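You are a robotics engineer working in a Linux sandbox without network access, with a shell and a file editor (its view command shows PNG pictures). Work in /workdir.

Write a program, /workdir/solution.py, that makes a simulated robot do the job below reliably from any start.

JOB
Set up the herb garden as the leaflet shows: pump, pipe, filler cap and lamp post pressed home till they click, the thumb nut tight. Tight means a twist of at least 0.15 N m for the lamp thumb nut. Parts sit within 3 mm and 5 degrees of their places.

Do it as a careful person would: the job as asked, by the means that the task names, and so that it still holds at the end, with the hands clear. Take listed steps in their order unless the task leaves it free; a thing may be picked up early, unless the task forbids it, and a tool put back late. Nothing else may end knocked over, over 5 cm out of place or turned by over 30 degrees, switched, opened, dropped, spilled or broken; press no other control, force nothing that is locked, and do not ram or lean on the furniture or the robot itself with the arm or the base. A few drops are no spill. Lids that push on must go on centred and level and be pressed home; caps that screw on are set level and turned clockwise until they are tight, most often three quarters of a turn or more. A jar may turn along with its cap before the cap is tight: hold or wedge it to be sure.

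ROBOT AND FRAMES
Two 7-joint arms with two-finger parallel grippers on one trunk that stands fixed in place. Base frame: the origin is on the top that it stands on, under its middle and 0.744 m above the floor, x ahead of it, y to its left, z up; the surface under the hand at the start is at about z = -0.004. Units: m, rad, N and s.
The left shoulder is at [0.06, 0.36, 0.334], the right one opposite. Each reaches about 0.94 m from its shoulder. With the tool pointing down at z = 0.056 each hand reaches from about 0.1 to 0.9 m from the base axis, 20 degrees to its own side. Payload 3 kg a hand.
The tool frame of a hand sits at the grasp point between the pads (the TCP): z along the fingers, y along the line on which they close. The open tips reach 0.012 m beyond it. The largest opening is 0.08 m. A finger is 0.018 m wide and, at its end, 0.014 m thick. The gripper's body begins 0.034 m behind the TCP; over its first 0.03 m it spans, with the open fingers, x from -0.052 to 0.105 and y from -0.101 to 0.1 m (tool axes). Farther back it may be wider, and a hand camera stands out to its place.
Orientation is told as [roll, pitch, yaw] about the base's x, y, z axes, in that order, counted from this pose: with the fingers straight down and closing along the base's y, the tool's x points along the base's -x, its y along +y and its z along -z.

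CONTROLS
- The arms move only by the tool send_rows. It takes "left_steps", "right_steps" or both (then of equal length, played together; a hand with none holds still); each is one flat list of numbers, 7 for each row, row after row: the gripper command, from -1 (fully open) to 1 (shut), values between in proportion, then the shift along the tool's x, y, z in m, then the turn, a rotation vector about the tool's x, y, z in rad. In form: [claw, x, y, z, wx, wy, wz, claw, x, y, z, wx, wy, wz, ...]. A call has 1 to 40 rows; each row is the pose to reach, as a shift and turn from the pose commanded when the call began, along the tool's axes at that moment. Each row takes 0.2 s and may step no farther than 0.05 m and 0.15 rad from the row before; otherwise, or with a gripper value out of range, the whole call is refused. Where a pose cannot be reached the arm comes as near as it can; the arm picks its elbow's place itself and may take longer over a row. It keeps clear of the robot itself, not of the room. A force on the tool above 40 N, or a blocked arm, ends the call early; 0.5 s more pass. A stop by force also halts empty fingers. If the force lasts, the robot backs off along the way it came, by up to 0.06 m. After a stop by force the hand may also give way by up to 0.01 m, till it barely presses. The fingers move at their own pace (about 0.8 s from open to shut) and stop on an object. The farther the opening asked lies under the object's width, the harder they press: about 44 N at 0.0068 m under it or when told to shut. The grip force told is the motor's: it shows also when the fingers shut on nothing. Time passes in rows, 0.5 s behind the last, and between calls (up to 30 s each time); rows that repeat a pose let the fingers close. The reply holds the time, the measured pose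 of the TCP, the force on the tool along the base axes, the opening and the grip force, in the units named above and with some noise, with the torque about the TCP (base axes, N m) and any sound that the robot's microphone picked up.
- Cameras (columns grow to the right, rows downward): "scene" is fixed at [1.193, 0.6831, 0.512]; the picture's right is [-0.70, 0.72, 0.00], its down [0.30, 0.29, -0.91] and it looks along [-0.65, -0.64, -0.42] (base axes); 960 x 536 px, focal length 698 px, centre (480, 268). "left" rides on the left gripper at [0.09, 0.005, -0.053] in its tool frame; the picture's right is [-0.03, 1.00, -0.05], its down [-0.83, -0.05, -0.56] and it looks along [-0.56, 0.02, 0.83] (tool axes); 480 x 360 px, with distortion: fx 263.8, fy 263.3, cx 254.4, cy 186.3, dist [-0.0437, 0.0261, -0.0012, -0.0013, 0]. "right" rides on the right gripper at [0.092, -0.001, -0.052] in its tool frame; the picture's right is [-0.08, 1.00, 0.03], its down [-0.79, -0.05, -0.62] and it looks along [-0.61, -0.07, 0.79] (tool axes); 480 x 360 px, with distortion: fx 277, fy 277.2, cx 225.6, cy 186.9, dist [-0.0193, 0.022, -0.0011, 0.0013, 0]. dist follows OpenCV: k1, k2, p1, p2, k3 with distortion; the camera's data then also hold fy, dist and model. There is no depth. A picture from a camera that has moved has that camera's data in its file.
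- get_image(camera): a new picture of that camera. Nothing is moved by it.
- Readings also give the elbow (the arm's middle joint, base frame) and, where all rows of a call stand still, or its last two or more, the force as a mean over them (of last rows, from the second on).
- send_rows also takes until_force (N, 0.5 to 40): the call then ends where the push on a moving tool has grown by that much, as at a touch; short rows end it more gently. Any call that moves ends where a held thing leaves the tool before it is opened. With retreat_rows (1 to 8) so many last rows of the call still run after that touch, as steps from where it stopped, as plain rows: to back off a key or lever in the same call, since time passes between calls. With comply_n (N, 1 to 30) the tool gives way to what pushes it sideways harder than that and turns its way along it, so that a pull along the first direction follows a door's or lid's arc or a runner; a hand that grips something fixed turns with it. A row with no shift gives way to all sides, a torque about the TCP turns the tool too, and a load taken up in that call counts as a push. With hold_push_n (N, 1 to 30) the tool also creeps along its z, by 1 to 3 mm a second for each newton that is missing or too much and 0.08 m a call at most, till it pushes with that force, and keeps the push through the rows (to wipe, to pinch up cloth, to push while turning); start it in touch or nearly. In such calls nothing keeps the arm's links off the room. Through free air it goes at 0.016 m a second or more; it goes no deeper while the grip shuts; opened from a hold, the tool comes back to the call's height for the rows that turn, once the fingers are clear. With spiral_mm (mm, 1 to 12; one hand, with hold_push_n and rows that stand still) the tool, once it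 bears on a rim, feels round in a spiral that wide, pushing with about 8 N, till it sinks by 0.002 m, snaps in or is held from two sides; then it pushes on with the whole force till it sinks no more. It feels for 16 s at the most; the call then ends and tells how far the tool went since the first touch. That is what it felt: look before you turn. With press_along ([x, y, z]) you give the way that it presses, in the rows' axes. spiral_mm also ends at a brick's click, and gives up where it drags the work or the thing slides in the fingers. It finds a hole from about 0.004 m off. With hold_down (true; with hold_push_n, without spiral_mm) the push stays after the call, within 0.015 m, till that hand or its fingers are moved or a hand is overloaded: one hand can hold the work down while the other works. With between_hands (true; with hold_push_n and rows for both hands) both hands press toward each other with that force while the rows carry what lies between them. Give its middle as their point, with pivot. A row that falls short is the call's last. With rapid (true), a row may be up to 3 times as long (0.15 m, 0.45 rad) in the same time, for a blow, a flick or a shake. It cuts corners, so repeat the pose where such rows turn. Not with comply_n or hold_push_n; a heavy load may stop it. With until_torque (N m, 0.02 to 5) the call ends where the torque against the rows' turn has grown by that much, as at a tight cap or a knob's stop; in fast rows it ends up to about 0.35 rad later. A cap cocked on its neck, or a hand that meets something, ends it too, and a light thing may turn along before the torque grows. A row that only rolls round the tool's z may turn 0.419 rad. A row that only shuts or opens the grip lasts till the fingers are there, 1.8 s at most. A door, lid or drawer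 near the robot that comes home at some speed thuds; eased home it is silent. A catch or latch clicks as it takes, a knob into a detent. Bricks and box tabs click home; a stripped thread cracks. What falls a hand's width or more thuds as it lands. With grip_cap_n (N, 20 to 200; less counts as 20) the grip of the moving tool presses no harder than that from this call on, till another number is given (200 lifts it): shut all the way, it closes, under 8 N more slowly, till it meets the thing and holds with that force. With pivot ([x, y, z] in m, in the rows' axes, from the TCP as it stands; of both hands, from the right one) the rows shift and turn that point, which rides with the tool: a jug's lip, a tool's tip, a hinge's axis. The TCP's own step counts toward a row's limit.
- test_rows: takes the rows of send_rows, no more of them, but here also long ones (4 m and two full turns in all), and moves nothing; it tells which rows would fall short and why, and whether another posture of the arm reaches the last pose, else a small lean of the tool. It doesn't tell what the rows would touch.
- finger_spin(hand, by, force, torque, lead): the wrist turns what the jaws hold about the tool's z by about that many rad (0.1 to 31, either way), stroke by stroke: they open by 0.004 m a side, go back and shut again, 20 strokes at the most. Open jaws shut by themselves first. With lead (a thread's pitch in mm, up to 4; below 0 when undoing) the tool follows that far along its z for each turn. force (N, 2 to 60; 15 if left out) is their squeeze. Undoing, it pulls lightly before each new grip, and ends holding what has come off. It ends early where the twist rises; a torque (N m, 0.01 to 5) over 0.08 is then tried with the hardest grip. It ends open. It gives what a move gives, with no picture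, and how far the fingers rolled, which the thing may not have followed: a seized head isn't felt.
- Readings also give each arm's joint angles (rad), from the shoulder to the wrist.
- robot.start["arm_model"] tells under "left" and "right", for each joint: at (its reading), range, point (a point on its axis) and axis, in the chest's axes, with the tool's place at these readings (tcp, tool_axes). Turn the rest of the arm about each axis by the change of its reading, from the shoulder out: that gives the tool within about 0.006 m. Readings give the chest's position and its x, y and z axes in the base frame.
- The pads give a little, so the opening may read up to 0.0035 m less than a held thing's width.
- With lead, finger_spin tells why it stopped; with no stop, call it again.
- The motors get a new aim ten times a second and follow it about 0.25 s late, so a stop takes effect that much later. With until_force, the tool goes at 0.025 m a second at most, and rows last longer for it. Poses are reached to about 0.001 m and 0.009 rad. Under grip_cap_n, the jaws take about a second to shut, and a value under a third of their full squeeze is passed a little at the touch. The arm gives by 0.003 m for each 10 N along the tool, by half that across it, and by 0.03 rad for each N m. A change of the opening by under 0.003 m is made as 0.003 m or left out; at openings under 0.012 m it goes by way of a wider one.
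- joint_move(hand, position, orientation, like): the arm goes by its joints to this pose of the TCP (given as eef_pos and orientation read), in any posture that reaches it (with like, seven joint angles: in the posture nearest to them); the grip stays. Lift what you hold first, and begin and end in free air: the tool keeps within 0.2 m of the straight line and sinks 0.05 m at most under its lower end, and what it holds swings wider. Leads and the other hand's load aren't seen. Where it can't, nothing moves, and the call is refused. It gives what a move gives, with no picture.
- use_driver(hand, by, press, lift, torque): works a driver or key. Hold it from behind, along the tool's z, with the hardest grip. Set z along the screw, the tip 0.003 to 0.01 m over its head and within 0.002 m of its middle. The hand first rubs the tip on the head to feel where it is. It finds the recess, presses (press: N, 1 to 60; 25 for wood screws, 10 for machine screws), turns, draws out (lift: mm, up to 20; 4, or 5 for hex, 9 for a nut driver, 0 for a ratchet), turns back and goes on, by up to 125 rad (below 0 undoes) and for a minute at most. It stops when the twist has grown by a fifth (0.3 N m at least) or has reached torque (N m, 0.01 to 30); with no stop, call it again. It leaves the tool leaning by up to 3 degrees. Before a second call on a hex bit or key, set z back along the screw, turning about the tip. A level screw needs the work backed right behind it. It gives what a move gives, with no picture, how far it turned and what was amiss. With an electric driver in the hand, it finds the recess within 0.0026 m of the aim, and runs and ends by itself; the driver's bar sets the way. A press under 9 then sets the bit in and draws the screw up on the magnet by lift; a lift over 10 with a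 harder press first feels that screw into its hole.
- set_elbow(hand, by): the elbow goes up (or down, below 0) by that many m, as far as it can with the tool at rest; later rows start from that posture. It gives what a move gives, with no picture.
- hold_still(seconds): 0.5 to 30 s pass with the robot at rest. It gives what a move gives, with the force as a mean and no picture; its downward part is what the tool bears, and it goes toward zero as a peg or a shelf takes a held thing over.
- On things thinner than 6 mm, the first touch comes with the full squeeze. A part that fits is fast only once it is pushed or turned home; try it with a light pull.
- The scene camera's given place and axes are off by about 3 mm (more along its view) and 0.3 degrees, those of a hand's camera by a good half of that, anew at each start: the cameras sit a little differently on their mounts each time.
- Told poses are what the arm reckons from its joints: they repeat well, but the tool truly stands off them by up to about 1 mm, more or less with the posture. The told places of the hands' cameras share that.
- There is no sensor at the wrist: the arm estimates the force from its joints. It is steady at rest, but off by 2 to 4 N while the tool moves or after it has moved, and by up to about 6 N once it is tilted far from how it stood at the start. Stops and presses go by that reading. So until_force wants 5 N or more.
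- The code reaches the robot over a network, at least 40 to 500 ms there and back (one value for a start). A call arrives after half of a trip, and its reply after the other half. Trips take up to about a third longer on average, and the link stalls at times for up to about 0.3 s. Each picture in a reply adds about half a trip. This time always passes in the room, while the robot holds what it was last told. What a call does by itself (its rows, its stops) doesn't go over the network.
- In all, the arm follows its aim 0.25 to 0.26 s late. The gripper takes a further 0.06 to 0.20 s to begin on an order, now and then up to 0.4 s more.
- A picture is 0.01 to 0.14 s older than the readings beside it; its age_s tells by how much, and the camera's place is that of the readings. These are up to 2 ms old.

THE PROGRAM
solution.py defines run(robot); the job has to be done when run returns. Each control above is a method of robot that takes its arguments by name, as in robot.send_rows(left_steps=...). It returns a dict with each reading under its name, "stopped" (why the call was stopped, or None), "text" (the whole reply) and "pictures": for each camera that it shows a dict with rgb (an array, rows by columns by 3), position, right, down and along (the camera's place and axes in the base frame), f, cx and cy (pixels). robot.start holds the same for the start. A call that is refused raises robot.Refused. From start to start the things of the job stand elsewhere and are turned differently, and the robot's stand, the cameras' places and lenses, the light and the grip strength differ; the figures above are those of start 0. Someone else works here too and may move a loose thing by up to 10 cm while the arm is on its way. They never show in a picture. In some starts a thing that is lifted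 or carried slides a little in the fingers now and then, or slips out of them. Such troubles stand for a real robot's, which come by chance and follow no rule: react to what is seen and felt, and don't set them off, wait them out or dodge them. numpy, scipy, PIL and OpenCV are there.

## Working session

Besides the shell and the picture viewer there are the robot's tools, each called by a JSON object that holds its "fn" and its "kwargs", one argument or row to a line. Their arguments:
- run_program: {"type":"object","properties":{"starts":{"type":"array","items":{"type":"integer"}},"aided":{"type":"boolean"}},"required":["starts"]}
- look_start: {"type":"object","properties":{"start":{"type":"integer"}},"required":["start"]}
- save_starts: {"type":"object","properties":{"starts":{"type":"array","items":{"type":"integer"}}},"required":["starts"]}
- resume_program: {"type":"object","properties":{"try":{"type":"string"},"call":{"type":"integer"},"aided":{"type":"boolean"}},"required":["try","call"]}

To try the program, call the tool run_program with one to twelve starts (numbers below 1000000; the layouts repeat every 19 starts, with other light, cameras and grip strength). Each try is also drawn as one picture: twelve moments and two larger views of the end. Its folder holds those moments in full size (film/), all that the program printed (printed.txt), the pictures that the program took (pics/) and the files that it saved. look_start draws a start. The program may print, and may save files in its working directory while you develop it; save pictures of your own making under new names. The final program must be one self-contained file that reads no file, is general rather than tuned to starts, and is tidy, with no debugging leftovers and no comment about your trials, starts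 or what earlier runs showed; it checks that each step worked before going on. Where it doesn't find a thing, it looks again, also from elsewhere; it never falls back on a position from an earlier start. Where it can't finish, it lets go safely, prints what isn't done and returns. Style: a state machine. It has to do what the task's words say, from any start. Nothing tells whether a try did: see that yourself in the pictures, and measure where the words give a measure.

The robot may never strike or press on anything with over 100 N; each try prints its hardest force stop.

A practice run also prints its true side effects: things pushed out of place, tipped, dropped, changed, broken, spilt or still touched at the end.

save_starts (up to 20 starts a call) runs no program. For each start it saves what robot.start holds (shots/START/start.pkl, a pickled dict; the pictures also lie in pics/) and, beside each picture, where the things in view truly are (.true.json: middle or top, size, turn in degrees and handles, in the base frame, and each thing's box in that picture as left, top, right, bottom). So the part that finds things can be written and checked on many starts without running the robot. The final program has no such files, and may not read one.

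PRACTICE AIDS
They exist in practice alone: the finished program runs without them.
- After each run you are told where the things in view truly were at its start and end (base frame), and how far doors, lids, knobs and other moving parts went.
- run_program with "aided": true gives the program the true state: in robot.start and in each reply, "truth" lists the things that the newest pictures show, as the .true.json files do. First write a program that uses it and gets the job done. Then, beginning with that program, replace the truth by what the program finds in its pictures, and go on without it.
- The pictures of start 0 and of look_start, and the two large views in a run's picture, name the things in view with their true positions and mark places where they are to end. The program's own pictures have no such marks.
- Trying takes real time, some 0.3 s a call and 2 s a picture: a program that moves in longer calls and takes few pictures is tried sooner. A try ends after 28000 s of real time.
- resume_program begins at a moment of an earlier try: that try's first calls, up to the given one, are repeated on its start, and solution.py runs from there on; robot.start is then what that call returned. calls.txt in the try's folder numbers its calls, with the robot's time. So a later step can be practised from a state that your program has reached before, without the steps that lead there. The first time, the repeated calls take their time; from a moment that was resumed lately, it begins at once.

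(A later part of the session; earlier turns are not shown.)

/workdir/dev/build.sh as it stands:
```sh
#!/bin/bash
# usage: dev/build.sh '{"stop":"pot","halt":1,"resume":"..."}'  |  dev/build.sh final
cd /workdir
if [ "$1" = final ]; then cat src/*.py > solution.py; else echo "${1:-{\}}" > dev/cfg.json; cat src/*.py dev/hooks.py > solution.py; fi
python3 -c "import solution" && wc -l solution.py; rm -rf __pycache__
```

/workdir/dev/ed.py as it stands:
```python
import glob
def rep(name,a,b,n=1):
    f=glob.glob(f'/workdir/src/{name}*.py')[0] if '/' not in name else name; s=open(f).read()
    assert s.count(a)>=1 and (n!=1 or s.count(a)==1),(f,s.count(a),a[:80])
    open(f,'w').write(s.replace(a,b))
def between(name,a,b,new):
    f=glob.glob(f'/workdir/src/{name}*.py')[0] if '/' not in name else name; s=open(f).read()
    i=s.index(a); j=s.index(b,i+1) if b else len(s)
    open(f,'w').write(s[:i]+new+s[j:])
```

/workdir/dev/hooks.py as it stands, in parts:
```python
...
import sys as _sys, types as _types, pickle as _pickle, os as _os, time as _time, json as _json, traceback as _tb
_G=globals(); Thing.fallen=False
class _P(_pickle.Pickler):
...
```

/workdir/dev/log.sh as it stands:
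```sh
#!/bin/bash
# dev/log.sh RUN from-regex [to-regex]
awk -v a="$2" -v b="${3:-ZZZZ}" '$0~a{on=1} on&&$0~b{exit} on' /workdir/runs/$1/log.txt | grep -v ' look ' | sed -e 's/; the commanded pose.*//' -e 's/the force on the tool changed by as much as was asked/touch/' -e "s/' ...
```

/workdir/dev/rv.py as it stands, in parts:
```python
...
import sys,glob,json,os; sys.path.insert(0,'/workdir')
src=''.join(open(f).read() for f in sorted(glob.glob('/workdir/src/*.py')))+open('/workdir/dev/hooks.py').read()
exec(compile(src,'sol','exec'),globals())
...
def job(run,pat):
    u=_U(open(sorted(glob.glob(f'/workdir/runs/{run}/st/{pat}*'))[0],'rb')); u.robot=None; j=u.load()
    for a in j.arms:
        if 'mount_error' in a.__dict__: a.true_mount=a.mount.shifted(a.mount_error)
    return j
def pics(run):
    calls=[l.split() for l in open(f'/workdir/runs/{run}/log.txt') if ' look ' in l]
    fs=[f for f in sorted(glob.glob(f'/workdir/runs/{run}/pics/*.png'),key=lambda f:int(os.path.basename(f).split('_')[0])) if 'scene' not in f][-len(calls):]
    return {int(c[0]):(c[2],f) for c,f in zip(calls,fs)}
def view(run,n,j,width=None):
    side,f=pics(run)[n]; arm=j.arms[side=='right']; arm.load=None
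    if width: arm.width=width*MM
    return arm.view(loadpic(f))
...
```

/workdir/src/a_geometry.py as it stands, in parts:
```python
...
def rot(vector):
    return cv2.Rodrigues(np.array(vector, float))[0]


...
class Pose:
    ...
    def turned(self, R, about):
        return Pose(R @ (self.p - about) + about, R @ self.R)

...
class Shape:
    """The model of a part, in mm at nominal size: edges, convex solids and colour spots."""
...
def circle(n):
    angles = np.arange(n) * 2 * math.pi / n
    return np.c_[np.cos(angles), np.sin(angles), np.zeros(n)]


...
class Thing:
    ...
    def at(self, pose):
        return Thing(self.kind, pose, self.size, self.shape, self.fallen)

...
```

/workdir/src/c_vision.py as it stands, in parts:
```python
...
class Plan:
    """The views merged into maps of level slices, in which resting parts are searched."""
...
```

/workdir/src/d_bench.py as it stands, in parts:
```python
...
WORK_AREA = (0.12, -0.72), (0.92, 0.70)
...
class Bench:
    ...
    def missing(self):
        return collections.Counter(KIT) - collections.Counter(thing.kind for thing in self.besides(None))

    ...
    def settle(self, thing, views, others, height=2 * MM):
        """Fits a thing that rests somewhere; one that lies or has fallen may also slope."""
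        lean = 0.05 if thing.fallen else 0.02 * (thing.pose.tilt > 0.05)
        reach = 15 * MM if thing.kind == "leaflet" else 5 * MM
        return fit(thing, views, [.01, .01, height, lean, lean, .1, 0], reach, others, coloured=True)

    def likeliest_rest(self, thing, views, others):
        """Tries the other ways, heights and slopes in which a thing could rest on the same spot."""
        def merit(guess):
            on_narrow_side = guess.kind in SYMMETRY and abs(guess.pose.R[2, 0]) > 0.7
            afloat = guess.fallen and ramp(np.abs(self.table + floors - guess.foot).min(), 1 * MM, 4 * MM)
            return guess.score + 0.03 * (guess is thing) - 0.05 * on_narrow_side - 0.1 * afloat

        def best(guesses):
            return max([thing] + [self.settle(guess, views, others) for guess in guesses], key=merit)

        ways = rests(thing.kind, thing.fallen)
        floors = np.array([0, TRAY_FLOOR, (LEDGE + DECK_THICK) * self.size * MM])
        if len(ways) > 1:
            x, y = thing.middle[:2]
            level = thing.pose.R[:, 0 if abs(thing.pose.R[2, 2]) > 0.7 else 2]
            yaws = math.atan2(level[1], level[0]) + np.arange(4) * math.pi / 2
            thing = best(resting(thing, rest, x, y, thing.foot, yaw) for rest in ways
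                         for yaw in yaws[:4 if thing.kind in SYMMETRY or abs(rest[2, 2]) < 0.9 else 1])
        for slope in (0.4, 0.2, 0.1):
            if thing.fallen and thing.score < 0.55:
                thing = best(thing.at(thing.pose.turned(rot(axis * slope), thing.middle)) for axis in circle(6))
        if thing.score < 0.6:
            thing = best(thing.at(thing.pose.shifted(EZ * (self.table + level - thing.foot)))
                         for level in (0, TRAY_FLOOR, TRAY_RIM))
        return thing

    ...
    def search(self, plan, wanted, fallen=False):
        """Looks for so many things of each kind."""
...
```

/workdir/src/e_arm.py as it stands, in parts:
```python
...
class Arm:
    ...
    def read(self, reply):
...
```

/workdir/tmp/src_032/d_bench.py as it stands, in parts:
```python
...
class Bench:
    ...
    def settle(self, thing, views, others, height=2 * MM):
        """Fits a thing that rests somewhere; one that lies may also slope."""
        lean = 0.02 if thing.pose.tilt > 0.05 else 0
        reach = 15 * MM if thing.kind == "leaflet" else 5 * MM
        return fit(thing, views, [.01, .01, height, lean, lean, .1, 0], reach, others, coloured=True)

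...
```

```bash
cd /workdir && cat > tmp/p.py <<'E'
exec(open('/workdir/dev/ed.py').read())
rep('/workdir/dev/hooks.py','Thing.fallen=False','Thing.fallen=False; Shape.hollow=False; Shape.underside=None')
rep('d','''        """Fits a thing that rests somewhere; one that lies or has fallen may also slope."""
        lean = 0.05 if thing.fallen else 0.02 * (thing.pose.tilt > 0.05)
''','''        """Fits a thing that rests somewhere; one that lies may also slope."""
        lean = (0.05 if thing.fallen else 0.02) * (thing.pose.tilt > 0.02)
''')
rep('d','''            return guess.score + 0.03 * (guess is thing) - 0.05 * on_narrow_side - 0.1 * afloat

        def best(guesses):
            return max([thing] + [self.settle(guess, views, others) for guess in guesses], key=merit)
''','''            return guess.score - 0.05 * on_narrow_side - 0.1 * afloat

        def best(guesses, margin=0.03):
            rival = max((self.settle(guess, views, others) for guess in guesses), key=merit)
            return rival if merit(rival) > merit(thing) + margin else thing
''')
rep('d','''        for slope in (0.4, 0.2, 0.1):
            if thing.fallen and thing.score < 0.55:
                thing = best(thing.at(thing.pose.turned(rot(axis * slope), thing.middle)) for axis in circle(6))
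''','''        for slope in (0.4, 0.2, 0.1) * thing.fallen:
            sloped = [thing.at(thing.pose.turned(rot(axis * slope), thing.middle)) for axis in circle(6)]
            thing = best(sloped, 0.12 * thing.score)
''')
E
python3 tmp/p.py; dev/py dev/faces.py dome | grep -E "cap|dome|nut"; cat > tmp/t.py <<'E'
exec(open('/workdir/dev/rv.py').read())
import time
def go(r,st,ks,drop=True):
    j=job(r,st); b=j.bench; vs=[view(r,k,j,80) for k in ks]
    b.things=[t for t in b.things if not t.fallen]; print(r,b.missing())
    plan=Plan(vs,*WORK_AREA); n=len(b.things); t0=time.time()
    b.search(plan,b.missing(),fallen=True); print(time.time()-t0)
    for t in b.things[n:]: print(t.kind,t.middle*1e3,round(t.pose.tilt*57.3),t.pose.R[:,2],round(t.foot*1e3,1),round(t.score,2))
go('034_start47','0303_survey',sorted(pics('034_start47'))[-10:])
go('032_start45','0493',[k for k in pics('032_start45') if 493<k<=514])
go('032_start51','0294',[k for k in pics('032_start51') if 194<k][:10])
E
dev/py tmp/t.py
```

```text
cap 180 far  0 f-7.2 s0.82 | 91 f-7.6 s0.53 | 95 f-7.5 s0.53 | 179 f0.7 s0.88
cap 180 near 0 f-6.9 s0.77 | 88 f-6.3 s0.48 | 88 f-2.6 s0.40 | 178 f0.5 s0.89
dome 180 far  0 f5.8 s0.63 | 95 f-2.8 s0.45 | 92 f0.9 s0.45 | 179 f0.1 s0.69
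dome 180 near 0 f5.4 s0.66 | 92 f-0.3 s0.33 | 90 f-0.5 s0.24 | 180 f0.6 s0.67
dome 180 far  0 f3.6 s0.60 | 87 f0.2 s0.48 | 94 f-1.8 s0.48 | 180 f0.0 s0.77
dome 180 near 0 f1.8 s0.33 | 91 f0.8 s0.21 | 89 f0.7 s0.09 | 180 f0.7 s0.64
nut 180 far  0 f-0.9 s0.55 | 92 f-1.5 s0.52 | 90 f2.6 s0.50 | 179 f0.6 s0.79
nut 180 near 0 f-1.2 s0.56 | 89 f1.1 s0.37 | 88 f-0.1 s0.26 | 177 f-0.0 s0.78
dome 0 far  0 f-0.8 s0.65 | 90 f-1.8 s0.39 | 90 f0.8 s0.26 | 178 f-5.3 s0.47
dome 0 near 0 f-0.7 s0.62 | 90 f-0.5 s0.31 | 90 f-0.5 s0.22 | 173 f-5.3 s0.41
034_start47 Counter({'pot': 2, 'plug': 2, 'dome': 2, 'cap': 1, 'gauge': 1, 'nut': 1})
70.68505191802979
cap [443.09 263.93  13.44] 179 [ 0.01  0.02 -1.  ] 3.1 0.88
plug [659.19 397.8   32.24] 180 [ 0.  0. -1.] 3.1 0.79
nut [ 491.09 -238.79   10.74] 179 [-0.02 -0.01 -1.  ] 2.9 0.79
dome [ 601.57 -323.64   21.02] 180 [ 0.    0.01 -1.  ] 3.0 0.77
plug [ 522.76 -365.4    14.57] 87 [-0.15 -0.99  0.05] 1.9 0.69
pot [598.74 249.57  25.93] 179 [ 0.   -0.02 -1.  ] 1.2 0.69
dome [647.38 336.59  20.77] 179 [ 0.    0.02 -1.  ] 2.5 0.69
pot [635.91  82.14  21.79] 77 [-0.34  0.91  0.23] 1.9 0.6
gauge [607.91 303.76  17.81] 95 [ 0.16  0.98 -0.09] 3.0 0.6
032_start45 Counter({'lamp': 1})
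12.984414339065552
lamp [586.53 161.92   2.55] 178 [-0.01  0.03 -1.  ] -6.4 0.7
032_start51 Counter({'pot': 1})
16.4867045879364
pot [ 620.5  -221.3    26.07] 0 [-0. -0.  1.] 1.8 0.71
```

```bash
cd /workdir
ls runs/032_start51/st | grep -E "recover|survey"; dev/build.sh '{"halt":3,"stop":"nut","resume":"/workdir/runs/032_start45/st/0493_survey_lamp.pkl"}'
```

```text
0000_survey_pump.pkl
0193_recover_pot.pkl
0198_survey_pot.pkl
0240_recover_pot.pkl
0245_survey_pot.pkl
0267_recover_pot.pkl
0272_survey_pot.pkl
2147 solution.py
```

{"fn": "resume_program", "kwargs": {
  "try": "032_start45",
  "call": 493,
  "aided": true
}}

```text
start 45: the program ran to its end; ended at 862 s after 72 calls; force stops 0; side effects: none; picture: runs/036_start45/film.png
truly, at the start (base frame, m): herb garden tank middle [0.548, -0.106, 0.028], turned -97.0 degrees; planting deck middle [0.573, -0.509, 0.008], turned -17.0 degrees; net pot middle [0.691, -0.227, 0.018], turned 163.0 degrees; seed plug middle [0.693, -0.373, 0.022]; sprouting dome middle [0.711, -0.024, 0.012], turned -143.0 degrees; net pot middle [0.484, -0.371, 0.018], turned 11.0 degrees; seed plug middle [0.644, -0.355, 0.022]; sprouting dome middle [0.628, -0.416, 0.012], turned 113.0 degrees; net pot middle [0.687, -0.09, 0.018], turned -176.0 degrees; seed plug middle [0.56, -0.31, 0.022]; sprouting dome middle [0.554, -0.364, 0.012], turned 89.0 degrees; net pot middle [0.713, -0.447, 0.018], turned 158.0 degrees; seed plug middle [0.4, -0.294, 0.019]; sprouting dome middle [0.697, -0.155, 0.012], turned -40.0 degrees; water gauge middle [0.735, 0.064, 0.029], turned -144.0 degrees; grow lamp middle [0.608, 0.232, 0.005], turned 178.0 degrees
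truly, at the end (base frame, m): herb garden tank middle [0.547, -0.105, 0.028], turned -96.0 degrees; planting deck middle [0.534, -0.104, 0.069], turned -96.0 degrees; net pot middle [0.515, -0.073, 0.049], turned -113.0 degrees; seed plug middle [0.504, -0.189, 0.057]; sprouting dome middle [0.522, -0.014, 0.082], turned 90.0 degrees; net pot middle [0.511, -0.13, 0.049], turned -11.0 degrees; seed plug middle [0.511, -0.13, 0.057]; sprouting dome middle [0.503, -0.189, 0.082], turned 136.0 degrees; net pot middle [0.522, -0.014, 0.049], turned -138.0 degrees; seed plug middle [0.515, -0.073, 0.057]; sprouting dome middle [0.511, -0.13, 0.082], turned 113.0 degrees; net pot middle [0.504, -0.189, 0.049], turned -103.0 degrees; seed plug middle [0.522, -0.014, 0.058]; sprouting dome middle [0.515, -0.074, 0.082], turned -77.0 degrees; water gauge middle [0.575, -0.008, 0.044], turned -91.0 degrees; grow lamp middle [0.556, -0.106, 0.196], turned -97.0 degrees
```

```bash
cd /workdir && dev/log.sh 036_start45 '^SEEK' | cut -c1-150 | grep -vE "^  [0-9]+ t[0-9]+ [LR] n[0-9]+  p.*g[0-9.]+$" | head -50
```

```text
SEEK lamp call 514 t758 wall28
    fit best lamp s0.14 d(-0.4,1.0,-1.9) -> p(606.2,-111.3,186.3) tilt2.2
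    missing {} fallen lamp(587,162,3)tilt178 s0.70
CHOOSE lamp call 531 t788 wall80
APPROACH lamp call 531 t788 wall80
    fit settle lamp s0.86 d(0.6,0.1,-0.3) a(-1.8,-0.5,-0.2) -> p(574.2,210.4,12.4) tilt179.8
    fit settle lamp s0.82 d(0,-0.4,1.3) a(2.1,0.5,0.1) -> p(574.3,209.6,15.6) tilt178.0
GRASP lamp call 538 t815 wall105
    choice left cost0.2 hand_over w22.6 open37 gc0.0 tool(589.5,154.3,12.6) polar(-0.37,0.57,0.01,0.03,0.02,-0.15)
  540 t820 L n9 {uf: 6} p(589.2,153.9,12.7) F(1,-0,1) w37.0 g0.2
  541 t821 L n2 {grip_cap_n: 200} p(589.1,153.9,12.7) F(1,-0,1) w22.1 g35
HAND_OVER lamp call 542 t823 wall114
    fit hand_over lamp s0.77 d(0.8,0.6,-0.3) a(0.6,-0.5,-0.5) -> p(519.1,110.5,311.3) tilt89.2
    fit hand_over lamp s0.80 d(0,0,0.2) a(-0.1,0.2,0) -> p(519.1,110.6,311.3) tilt89.5
  550 t837 R n8 {uf: 6} p(521.6,96.0,339.0) F(-1,2,-2) w38.9 g0.1
  551 t839 R n2 {grip_cap_n: 200} p(521.5,96.0,339.2) F(-2,2,-1) w22.4 g36
CARRY lamp call 554 t845 wall149
    fit load lamp s0.75 d(0,0,-0.2) a(0,0,0) -> p(606.5,-112.5,318.1) tilt0.2
    fit host post s0.70 d(0,-0.9,0) a(-0.4,0.1,-0.1) -> p(607.1,-112.3,33.9)
    fit host post s0.70 d(0,-0.9,0) a(-0.4,0.2,-0.1) -> p(607.1,-112.3,33.9)
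    fit load lamp s0.74 d(0,0,0) a(0,0,0) -> p(606.9,-112.5,233.2) tilt0.2
    fit host post s0.76 d(-0.1,-0.2,0) a(-0.1,0.1,-0.1) -> p(606.9,-112.6,33.9) tilt0.1
    fit host post s0.75 d(-0.1,-0.4,0) a(-0.2,0,-0.1) -> p(607.0,-112.8,33.9) tilt0.2
INSERT lamp call 558 t850 wall160
    seated(579.4,-108.9,203.0) polar(0.45,0.58,0.20,-0.00,-0.00,1.79) seat(607.0,-112.3,188.2)
  560 t855 R n8 {uf: 6} p(579.3,-108.9,226.9) F(-2,1,-2) w22.4 g36
  561 t856 R n6 {uf: 6} p(579.5,-109.0,210.1) F(-0,0,-3) w22.4 g36
  562 t859 R n9 {uf: 6} p(579.7,-108.9,203.7) F(-1,-0,-2) w22.4 g36 >> stopped in row 9: touch
CHECK lamp call 562 t859 wall178
    fit check lamp s0.73 d(0.2,-0.2,-0.6) a(-1.4,-3.0,0.2) -> p(607.9,-112.5,190.4) tilt3.3
```

```bash
cd /workdir && wc -l src/* && cat src/a_geometry.py src/b_shapes.py
```

```text
  279 src/a_geometry.py
  248 src/b_shapes.py
  288 src/c_vision.py
  214 src/d_bench.py
  293 src/e_arm.py
  127 src/f_grips.py
  601 src/g_job.py
 2050 total
"""Sets up the herb garden with two arms, in the order of its leaflet.

The parts are found by fitting 3-D edge models to the pictures of the hand
cameras. A state machine then takes each part through: find, pick, stand it
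upright (by passing it to the other hand), fit, check.
"""
import collections
import enum
import functools
import itertools
import math

import cv2
import numpy as np
from scipy import fft
from scipy.spatial import cKDTree
from scipy.spatial.transform import Rotation

MM = 0.001
EX, EY, EZ = np.eye(3)
FINGERS_DOWN = np.diag([-1.0, 1.0, -1.0])
SIDES = ("left", "right")


class Trouble(Exception):
    """A step did not go as meant."""


# --------------------------------------------------------------------------
# Geometry
# --------------------------------------------------------------------------

def norm(v):
    return float(np.linalg.norm(v))


def unit(v):
    return v / np.maximum(np.linalg.norm(v, axis=-1, keepdims=True), 1e-12)


def wrap(angle, period=2 * math.pi):
    return (angle + period / 2) % period - period / 2


def rot(vector):
    return cv2.Rodrigues(np.array(vector, float))[0]


def rotvec(matrix):
    return Rotation.from_matrix(matrix).as_rotvec()


def between(a, b):
    """The shortest rotation that takes direction a to direction b."""
    axis = np.cross(a, b)
    return rot(unit(axis) * math.atan2(norm(axis), np.dot(a, b)))


def downward(yaw, pitch=0.0):
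    """Tool axes with the fingers down; pitch swings the camera toward the vertical."""
    return rot(EZ * yaw) @ rot(EY * pitch) @ FINGERS_DOWN


def ramp(x, zero, one):
    return np.clip((x - zero) / (one - zero), 0.0, 1.0)


class Pose:
    """A rigid placement: position p and axes R."""

    def __init__(self, p=(0, 0, 0), R=np.eye(3)):
        self.p, self.R = np.array(p, float), np.array(R, float)

    def __matmul__(self, other):
        R = self.R @ other.R
        return Pose(self.R @ other.p + self.p, 1.5 * R - 0.5 * R @ R.T @ R)  # keeps the axes square

    def inv(self):
        return Pose(-self.R.T @ self.p, self.R.T)

    def out(self, points):
        return np.asarray(points) @ self.R.T + self.p

    def into(self, points):
        return (np.asarray(points) - self.p) @ self.R

    def shifted(self, by):
        return Pose(self.p + by, self.R)

    def back(self, distance):
        """Drawn back along its own z axis."""
        return self.shifted(-distance * self.R[:, 2])

    def turned(self, R, about):
        return Pose(R @ (self.p - about) + about, R @ self.R)

    def towards(self, other, share):
        return Pose(self.p + share * (other.p - self.p),
                    self.R @ rot(share * rotvec(self.R.T @ other.R)))

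    def angle_to(self, other):
        return math.acos(np.clip((np.trace(self.R.T @ other.R) - 1) / 2, -1, 1))

    @property
    def yaw(self):
        return math.atan2(-self.R[0, 1], self.R[1, 1])

    @property
    def tilt(self):
        return math.acos(np.clip(self.R[2, 2], -1, 1))


class Shape:
    """The model of a part, in mm at nominal size: edges, convex solids and colour spots."""

    def __init__(self):
        self.points = np.zeros((0, 3))
        self.tangents = np.zeros((0, 3))
        self.skin = np.zeros((0, 3))
        self.cones, self.blocks, self.solids, self.spots = [], [], [], []
        self.telling = None  # the corners of a box round the edges that tell which way it lies
        self.underside = None  # the edges from this one on show only from below
        self.hollow = False  # it hides nothing from below

    def _edge(self, points, tangents):
        self.points = np.vstack([self.points, points])
        self.tangents = np.vstack([self.tangents, tangents])

    def line(self, a, b):
        a, b = np.array(a, float), np.array(b, float)
        n = int(np.clip(norm(b - a) / 2.0, 2, 40))
        share = (np.arange(n) + 1.0) / (n + 1)
        self._edge(a + share[:, None] * (b - a), np.tile(unit(b - a), (n, 1)))

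    def rect(self, x, y, hx, hy, z):
        corners = [(x + i * hx, y + j * hy, z) for i, j in ((-1, -1), (1, -1), (1, 1), (-1, 1))]
        for a, b in zip(corners, corners[1:] + corners[:1]):
            self.line(a, b)

    def ring(self, r, z, x=0.0, y=0.0):
        spokes = circle(int(np.clip(3 * r, 14, 44)))
        self._edge(r * spokes + (x, y, z), np.cross(EZ, spokes))

    def box(self, x, y, hx, hy, z0, z1, edges="top foot sides", rounding=0.0):
        inset = 0.3 * rounding
        ex, ey = hx - inset, hy - inset
        if "top" in edges:
            self.rect(x, y, ex, ey, z1 - inset)
        if "foot" in edges:
            self.rect(x, y, ex, ey, z0 + inset)
        if "sides" in edges:
            for i, j in itertools.product((-1, 1), repeat=2):
                self.line((x + i * ex, y + j * ey, z0), (x + i * ex, y + j * ey, z1))
        low, high = np.array([x - hx, y - hy, z0]), np.array([x + hx, y + hy, z1])
        if "outline" in edges:
            self.blocks.append(((low + high) / 2, (high - low) / 2 - rounding, rounding))
        self.solids.append((np.vstack([np.eye(3), -np.eye(3)]), np.r_[high, -low] - inset))
        spacing = max(3.5, norm(high - low) / 60)
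        axes = [np.linspace(a, b, int((b - a) / spacing) + 2) for a, b in zip(low, high)]
        grid = np.stack(np.meshgrid(*axes), -1).reshape(-1, 3)
        self.skin = np.vstack([self.skin, grid[((grid == low) | (grid == high)).any(1)]])

    def cone(self, r0, z0, r1, z1, edges="top foot sides"):
        if "top" in edges:
            self.ring(r1, z1)
        if "foot" in edges:
            self.ring(r0, z0)
        if "sides" in edges:
            self.cones.append((r0, z0, r1, z1))
        slope = (r1 - r0) / (z1 - z0)
        normals = circle(16) / math.cos(math.pi / 16) - slope * EZ
        self.solids.append((np.vstack([normals, EZ, -EZ]),
                            np.r_[np.full(16, r0 - slope * z0), z1, -z0]))
        rings = [(r0 + slope * (z - z0), z) for z in np.linspace(z0, z1, int((z1 - z0) / 4) + 2)]
        rings.append((r1 / 2, z1))
        self.skin = np.vstack([self.skin] + [r * circle(int(2 * r) + 4) + z * EZ for r, z in rings])

    def paint(self, colour, points):
        self.spots.append((colour, np.array(points, float)))

    def bounds(self):
        return np.array([self.skin.min(0), self.skin.max(0)])

    def middle(self):
        return self.bounds.mean(0)

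    def outline(self, eye):
        """Edge points and their tangents, with the round sides as seen from the eye."""
        last = self.underside if eye[2] > 0 else None
        points, tangents = [self.points[:last]], [self.tangents[:last]]
        reach, bearing = math.hypot(eye[0], eye[1]), math.atan2(eye[1], eye[0])
        for r0, z0, r1, z1 in self.cones:
            at_eye = r0 + (r1 - r0) * (eye[2] - z0) / (z1 - z0)
            if abs(at_eye) >= reach:
                continue
            n = int(np.clip((z1 - z0) / 2.0, 2, 16))
            share = (np.arange(n)[:, None] + 0.5) / n
            for sign in (-1, 1):
                angle = bearing + sign * math.acos(at_eye / reach)
                spoke = np.array([math.cos(angle), math.sin(angle), 0.0])
                a, b = r0 * spoke + z0 * EZ, r1 * spoke + z1 * EZ
                points.append(a + share * (b - a))
                tangents.append(np.tile(unit(b - a), (n, 1)))
        for (centre, half, rounding), axis in itertools.product(self.blocks, range(3)):
            along = np.eye(3)[axis]
            for signs in itertools.product((-1, 1), repeat=2):
                corner = np.insert(signs, axis, 0)
                outward = unit(np.cross(along, centre + corner * half - eye))
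                outward *= np.sign(outward @ corner)
                if (outward * corner).min() >= 0:
                    run = np.linspace(-1, 1, 18)[:, None] * half * along
                    points.append(centre + corner * half + rounding * outward + run)
                    tangents.append(np.tile(along, (18, 1)))
        return np.vstack(points), np.vstack(tangents)

    def hides(self, eye, points, grow):
        """Which points lie behind the solids, each grown by so many mm."""
        hidden = np.zeros(len(points), bool)
        rays = points - eye
        for normals, offsets in [] if self.hollow and eye[2] < 0 else self.solids:
            gap = offsets + grow - normals @ eye
            rate = rays @ normals.T
            rate[rate == 0] = 1e-9
            hit = gap / rate
            enter = np.where(rate < 0, hit, 0.0).max(1)
            leave = np.where(rate > 0, hit, 1.0).min(1)
            hidden |= np.maximum(enter, 0.0) < np.minimum(leave, 1.0)
        return hidden


def circle(n):
    angles = np.arange(n) * 2 * math.pi / n
    return np.c_[np.cos(angles), np.sin(angles), np.zeros(n)]


def patch(xs, ys, zs):
    return list(itertools.product(xs, ys, zs))


class Thing:
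    """A shape at a pose; size is its scale against the nominal model."""

    def __init__(self, kind, pose, size, shape=None, fallen=False):
        self.kind, self.pose, self.size, self.fallen = kind, pose, size, fallen
        self.shape = shape or SHAPES[kind]
        self.score, self.fitted, self.doubted = 0.0, False, False

    def at(self, pose):
        return Thing(self.kind, pose, self.size, self.shape, self.fallen)

    def out(self, points):
        return self.pose.out(np.asarray(points, float) * (MM * self.size))

    def into(self, points):
        return self.pose.into(points) / (MM * self.size)

    def skin(self):
        return self.out(self.shape.skin)

    @property
    def middle(self):
        return self.out(self.shape.middle)

    @property
    def foot(self):
        return self.skin()[:, 2].min()

    def hides(self, eye, points, grow):
        eye, points = self.into(eye), self.into(points)
        low, high = self.shape.bounds
        to_middle = (low + high) / 2 - eye
        passing = to_middle @ to_middle - (unit(points - eye) @ to_middle).max() ** 2
        if passing > (norm(high - low) / 2 + grow) ** 2:
            return np.zeros(len(points), bool)
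        return self.shape.hides(eye, points, grow)


# --------------------------------------------------------------------------
# The kit and the hand (mm at nominal size; z is up when a part is fitted)
# --------------------------------------------------------------------------

# Hue (centre, spread) in degrees, then the ranges of saturation and value.
COLOURS = {
    "green": ((118, 42), (0.20, 1), (0.15, 9)),
    "blue": ((212, 28), (0.30, 1), (0.25, 9)),
    "yellow": ((56, 14), (0.16, 1), (0.75, 9)),
    "red": ((357, 16), (0.30, 1), (0.48, 9)),
    "brown": ((18, 30), (0.20, 1), (0.08, 0.70)),
    "wood": ((30, 16), (0.30, 1), (0.55, 9)),
    "black": ((0, 180), (0, 1), (0, 0.36)),
    "dark": ((0, 180), (0, 0.35), (0, 0.52)),
    "white": ((0, 180), (0, 0.20), (0.62, 9)),
}

POT_HOLES = [(k * 63.1, -22.3) for k in (-1.5, -0.5, 0.5, 1.5)]
GAUGE_HOLE, PIPE_HOLE, CAP_HOLE = (-106.9, 32.6), (-56.0, 31.6), (96.7, 31.5)
SOCKET = (0.0, 79.4)
RIM, LEDGE, FLOOR, DECK_THICK = 80.2, 70.6, 7.6, 5.3
PUMP_TOP, SHOULDER, TENON_TOP, STUD_TOP, COLLAR = 40.6, 166.5, 186.6, 199.0, 21.4
THREAD_PITCH = 1.25

# Palm, camera and wrist in the tool frame, by their low and high corners.
HAND_BOXES = [((-33, -104, -300), (33, 104, -34)), ((-56, -30, -300), (128, 30, -30)),
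              ((-70, -70, -300), (70, 70, -110))]


def tank_shape():
    s = Shape()
    s.rect(0, 0, 140.4, 64.2, RIM)
    s.box(0, 0, 140.4, 64.2, 0, FLOOR, "")
    s.line((-18.4, 94.6, RIM), (18.4, 94.6, RIM))
    for sign in (-1, 1):
        s.box(sign * 137.4, 0, 3, 64.2, 0, RIM, "")
        s.box(0, sign * 61.2, 140.4, 3, 0, RIM, "")
        s.box(sign * 16, SOCKET[1], 2.4, 15.2, 12, RIM, "")
        s.line((sign * 18.4, 64.2, RIM), (sign * 18.4, 94.6, RIM))
        s.paint("white", patch((-120, -60, 0, 60, 120), [sign * 62], [RIM]))
    s.box(0, 92.2, 18.4, 2.4, 12, RIM, "")
    s.rect(*SOCKET, 11.5, 8.5, RIM - 2.5)
    s.paint("white", patch((-16, 16), (72, 82, 92), [RIM]))
    return s


def bay_shape():
    s = Shape()
    s.box(0, 0, 26, 22.7, 1.5, 7.4, "outline")
    return s


def opening_shape(*outlines):
    """The mouth of a hole: each outline is a radius or two half sides."""
    s = Shape()
    for outline in outlines:
        if np.isscalar(outline):
            s.ring(outline, 0)
        else:
            s.rect(0, 0, *outline)
    s.skin = np.array([-10 * EZ])
    return s


def deck_shape():
    s = Shape()
    s.box(0, 0, 133.4, 57.0, 0, DECK_THICK, "top")
    s.box(0, 17.3, 18.3, 4.1, DECK_THICK, 28.5, "", 2)
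    holes = [(19.7, hole) for hole in POT_HOLES] + [(9.2, GAUGE_HOLE), (8.4, PIPE_HOLE), (13.3, CAP_HOLE)]
    for face in (DECK_THICK, 0):
        s.underside = len(s.points)
        for radius, hole in holes:
            s.ring(radius, face, *hole)
    s.rect(0, 0, 133.4, 57.0, 0)
    s.paint("green", patch((-126, -80, -30, 30, 65, 126), (-50, 5, 50), (0, DECK_THICK)))
    return s


def lamp_shape():
    s = Shape()
    s.box(0, 0, 17.3, 16.3, 0, COLLAR)
    s.rect(0, 0, 7.4, 6.4, COLLAR)
    s.box(0, -47, 12.2, 31, 0, 17.3, "")
    for x in (-12.1, 12.1):
        s.line((x, -18, 17.3), (x, -77, 17.3))
    s.box(0, -101.4, 106.9, 23.6, 0, 17.2, "top", 3)
    s.ring(5.8, 17.2, 0, -101.9)
    s.underside = len(s.points)
    s.rect(0, -101.4, 106, 22.7, 0.9)
    s.rect(0, -47, 12.2, 31, 0)
    for x, y in itertools.product(88.1 - 13.93 * np.arange(14), (-110.5, -96)):
        s.rect(x, y, 2.6, 3.4, 0)
    s.telling = (-98, -120, -1), (98, -83, 18)
    s.paint("white", patch((-95, -60, -25, 25, 60, 95), (-115, -88), [17.2]))
    s.paint("white", patch((-95, -60, -25, 25, 60, 95), (-103, -86), [0]))
    s.paint("white", patch((-6, 6), (-25, -45, -65), (0, 17.3)))
    return s


def post_shape():
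    s = Shape()
    s.box(0, 0, 11.2, 8.15, 0, SHOULDER)
    s.box(0, 0, 7.15, 6.1, SHOULDER, TENON_TOP - 0.5, "top sides")
    s.cone(2.5, TENON_TOP, 2.5, STUD_TOP, "sides")
    heights = (6, 40, 80, 120, 160)
    s.paint("white", patch((-4, 4), (-8.15, 8.15), heights) + patch((-11.2, 11.2), [0], heights)
            + patch([0], (-6.1, 6.1), (172, 180)))
    s.telling = (-12, -12, SHOULDER - 1), (12, 12, STUD_TOP)
    return s


def pump_shape():
    s = Shape()
    s.box(0, 0, 22.1, 18.1, 0.8, PUMP_TOP - 0.8, "outline", 2.6)
    s.cone(4.3, PUMP_TOP, 4.3, 50.0, "top sides")
    s.paint("dark", patch((-15, 15), (-11, 11), (0, PUMP_TOP))
            + patch((-15, 15), (-18.4, 18.4), (8, 32)) + patch((-22.4, 22.4), (-11, 11), (8, 32)))
    s.telling = (-6, -6, PUMP_TOP), (6, 6, 51)
    s.middle = EZ * PUMP_TOP / 2
    return s


def leaflet_shape():
    """The leaflet leans back toward +y from its lower edge, over a foot plate."""
    s = Shape()
    half, depth, height, foot = 210.0, 152.0, 265.0, 195.0
    corners = [(-half, 0, 1), (half, 0, 1), (half, depth, height), (-half, depth, height)]
    for a, b in zip(corners, corners[1:] + corners[:1]):
        s.line(a, b)
    across, shares = np.linspace(-half, half, 43), np.linspace(0, 1, 32)
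    s.skin = np.array([(x, depth * k, height * k) for x in across for k in shares]
                      + patch((-half, half), foot * shares, [5.0]))
    s.solids.append((np.array([EX, -EX, EY, -EZ, unit(np.array([0, -height, depth]))]),
                     np.array([half, half, depth, 0, 0])))
    s.paint("white", [(x, depth * 0.03, height * 0.03) for x in across[1:-1:2]])
    return s


def round_shape(cones, paints, rings=(), below=()):
    """A turned part, with rings and colour spots by radius and height.

    Of the rings that show only from below, the first tells that the part is upside down.
    """
    s = Shape()
    for cone in cones:
        s.cone(*cone)
    for ring in rings:
        s.ring(*ring)
    s.underside = len(s.points)
    for r, z in below:
        s.ring(r, z)
        s.telling = s.telling or ((-r - 1, -r - 1, z - 0.5), (r + 1, r + 1, z + 0.5))
    for colour, places in paints:
        s.paint(colour, np.vstack([r * circle(8) + z * EZ for r, z in places]))
    return s


def fingers_shape(opening):
    """Both fingers in the tool frame, with the edges that the hand's camera sees."""
    s = Shape()
    half = opening / MM / 2
    lines = [((8.75, 9.05, 9.85), (8.75, 9.3, -5.15)), ((8.75, 8.7, -5.3), (-8.75, 8.25, -5.25)),
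             ((-8.75, 8.25, -5.25), (-8.75, 0.15, -4.75)), ((8.75, 9.05, 9.85), (8.75, -1.25, 9.55)),
             ((8.75, 14.3, 9.1), (8.75, 14.6, -5.3)), ((8.75, 15.85, -5.45), (9.5, 21.75, -15.5))]
    for sign in (-1, 1):
        for ends in lines:
            s.line(*[(x, sign * (half + y), z) for x, y, z in ends])
        s.box(0, sign * (half + 7.2), 9, 7.4, -5.5, 11, "")
        s.box(0, sign * (half + 14), 10, 6.5, -14, -5.5, "")
        s.box(0, sign * (half + 19), 10.5, 7.5, -36, -14, "")
        s.box(0, sign * (half + 8), 10.5, 8, -36, -27, "")
        s.paint("white", patch([8.75], [sign * (half + 11.8)], (-2, 0, 2, 4, 6)))
    return s


def hand_shape():
    s = Shape()
    for (x0, y0, z0), (x1, y1, z1) in HAND_BOXES:
        s.box((x0 + x1) / 2, (y0 + y1) / 2, (x1 - x0) / 2, (y1 - y0) / 2, z0, z1, "")
    return s


SHAPES = {
    "tank": tank_shape(),
    "hand": hand_shape(),
    "leaflet": leaflet_shape(),
    "deck": deck_shape(),
    "bay": bay_shape(),
    "socket": opening_shape((18.4, 15.2, 0), (11.5, 8.5, -2.5)),
    "pot hole": opening_shape(19.7),
    "cap hole": opening_shape(13.3),
    "gauge hole": opening_shape(9.2),
    "lamp": lamp_shape(),
    "post": post_shape(),
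    "pump": pump_shape(),
    "pipe": round_shape(
        [(9.6, 0, 9.6, 14.2), (9.6, 14.2, 5.8, 18, ""), (5.8, 18, 5.8, 44.6, "sides"),
         (5.8, 44.6, 4.2, 46.8, "top")],
        [("blue", [(9.6, 7), (5.8, 26), (5.8, 38), (2, 46.8)])]),
    "pot": round_shape(
        [(14.9, 0, 17.9, 39.4, "foot sides"), (24.3, 39.4, 24.3, 41.6, "top foot"),
         (18.65, 41.6, 18.65, 49.8, "top")],
        [("black", [(16.5, 20), (22, 41.6), (12, 49.8), (12, 0)])], [(16.1, 49.8)]),
    "plug": round_shape(
        [(11.5, 0, 13.0, 59.6)], [("brown", [(11.9, 15), (12.7, 45), (8.5, 59.6), (7, 0)])], [(3.6, 59.6)]),
    "dome": round_shape(
        [(23.6, 0, 23.6, 32, "top sides"), (23.6, 32, 19, 36.8, "")],
        [("white", [(8, 36.8), (16, 36.8), (16, 33)])], below=[(13.6, 33), (23.6, 0), (21.2, 0)]),
    "cap": round_shape(
        [(11.5, 0, 13, 3, "foot"), (13, 3, 13, 9, "sides"), (17.1, 9, 17.1, 20.4)],
        [("yellow", [(5, 20.4), (12, 20.4), (8, 0)])], below=[(11.5, 0)]),
    "gauge": round_shape(
        [(8.6, 0, 8.6, 56, "foot sides"), (12.2, 56, 12.2, 72), (12.2, 72, 10.2, 74.3, "")],
        [("red", [(6, 74.3), (12.2, 65)])]),
    "nut": round_shape(
        [(10, 0, 10, 2.7, ""), (13.8, 2.7, 13.8, 15.4)], [("green", [(4, 15.4), (10, 15.4), (7, 0)])],
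        below=[(3.6, 0), (11, 0)]),
    "stand": round_shape([(17.3, 0, 17.3, 30.4)], [("wood", [(13.3, 30.4)])], [(9.3, 30.4)]),
}
SHAPES["dome"].hollow = True

# The places in the tank and the deck that take other parts.
OPENINGS = {
    "tank": [("bay", (*PIPE_HOLE, FLOOR)), ("socket", (*SOCKET, RIM))],
    "deck": [("cap hole", (*CAP_HOLE, DECK_THICK)), ("gauge hole", (*GAUGE_HOLE, DECK_THICK))]
    + [("pot hole", (*hole, DECK_THICK)) for hole in POT_HOLES],
}

# How far a part can turn about its z before it looks the same (0: it is round).
SYMMETRY = {"tank": 2 * math.pi, "deck": 2 * math.pi, "lamp": 2 * math.pi, "leaflet": 2 * math.pi,
            "post": math.pi, "pump": math.pi}

UPRIGHT = np.eye(3)
ON_BACK = rot(EX * math.pi / 2)
ON_EDGE = ON_BACK @ rot(EZ * math.pi / 2)
OVERTURNED = rot(EY * math.pi)
RESTS = {"post": [ON_BACK, ON_EDGE], "pump": [UPRIGHT, ON_BACK, ON_EDGE],
         "pipe": [UPRIGHT, rot(EX * 1.69)]}
FALLS = {"pot": [rot(EX * 1.34), OVERTURNED], "plug": [rot(EX * 1.55), OVERTURNED], "gauge": [rot(EX * 1.51)],
         "deck": [rot(EX * 0.3) @ OVERTURNED], "lamp": [OVERTURNED],
         **dict.fromkeys(("dome", "cap", "nut"), [ON_BACK, OVERTURNED])}


def rests(kind, fallen):
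    """The ways in which a part may lie."""
    return RESTS.get(kind, [UPRIGHT]) + FALLS.get(kind, []) * fallen
```

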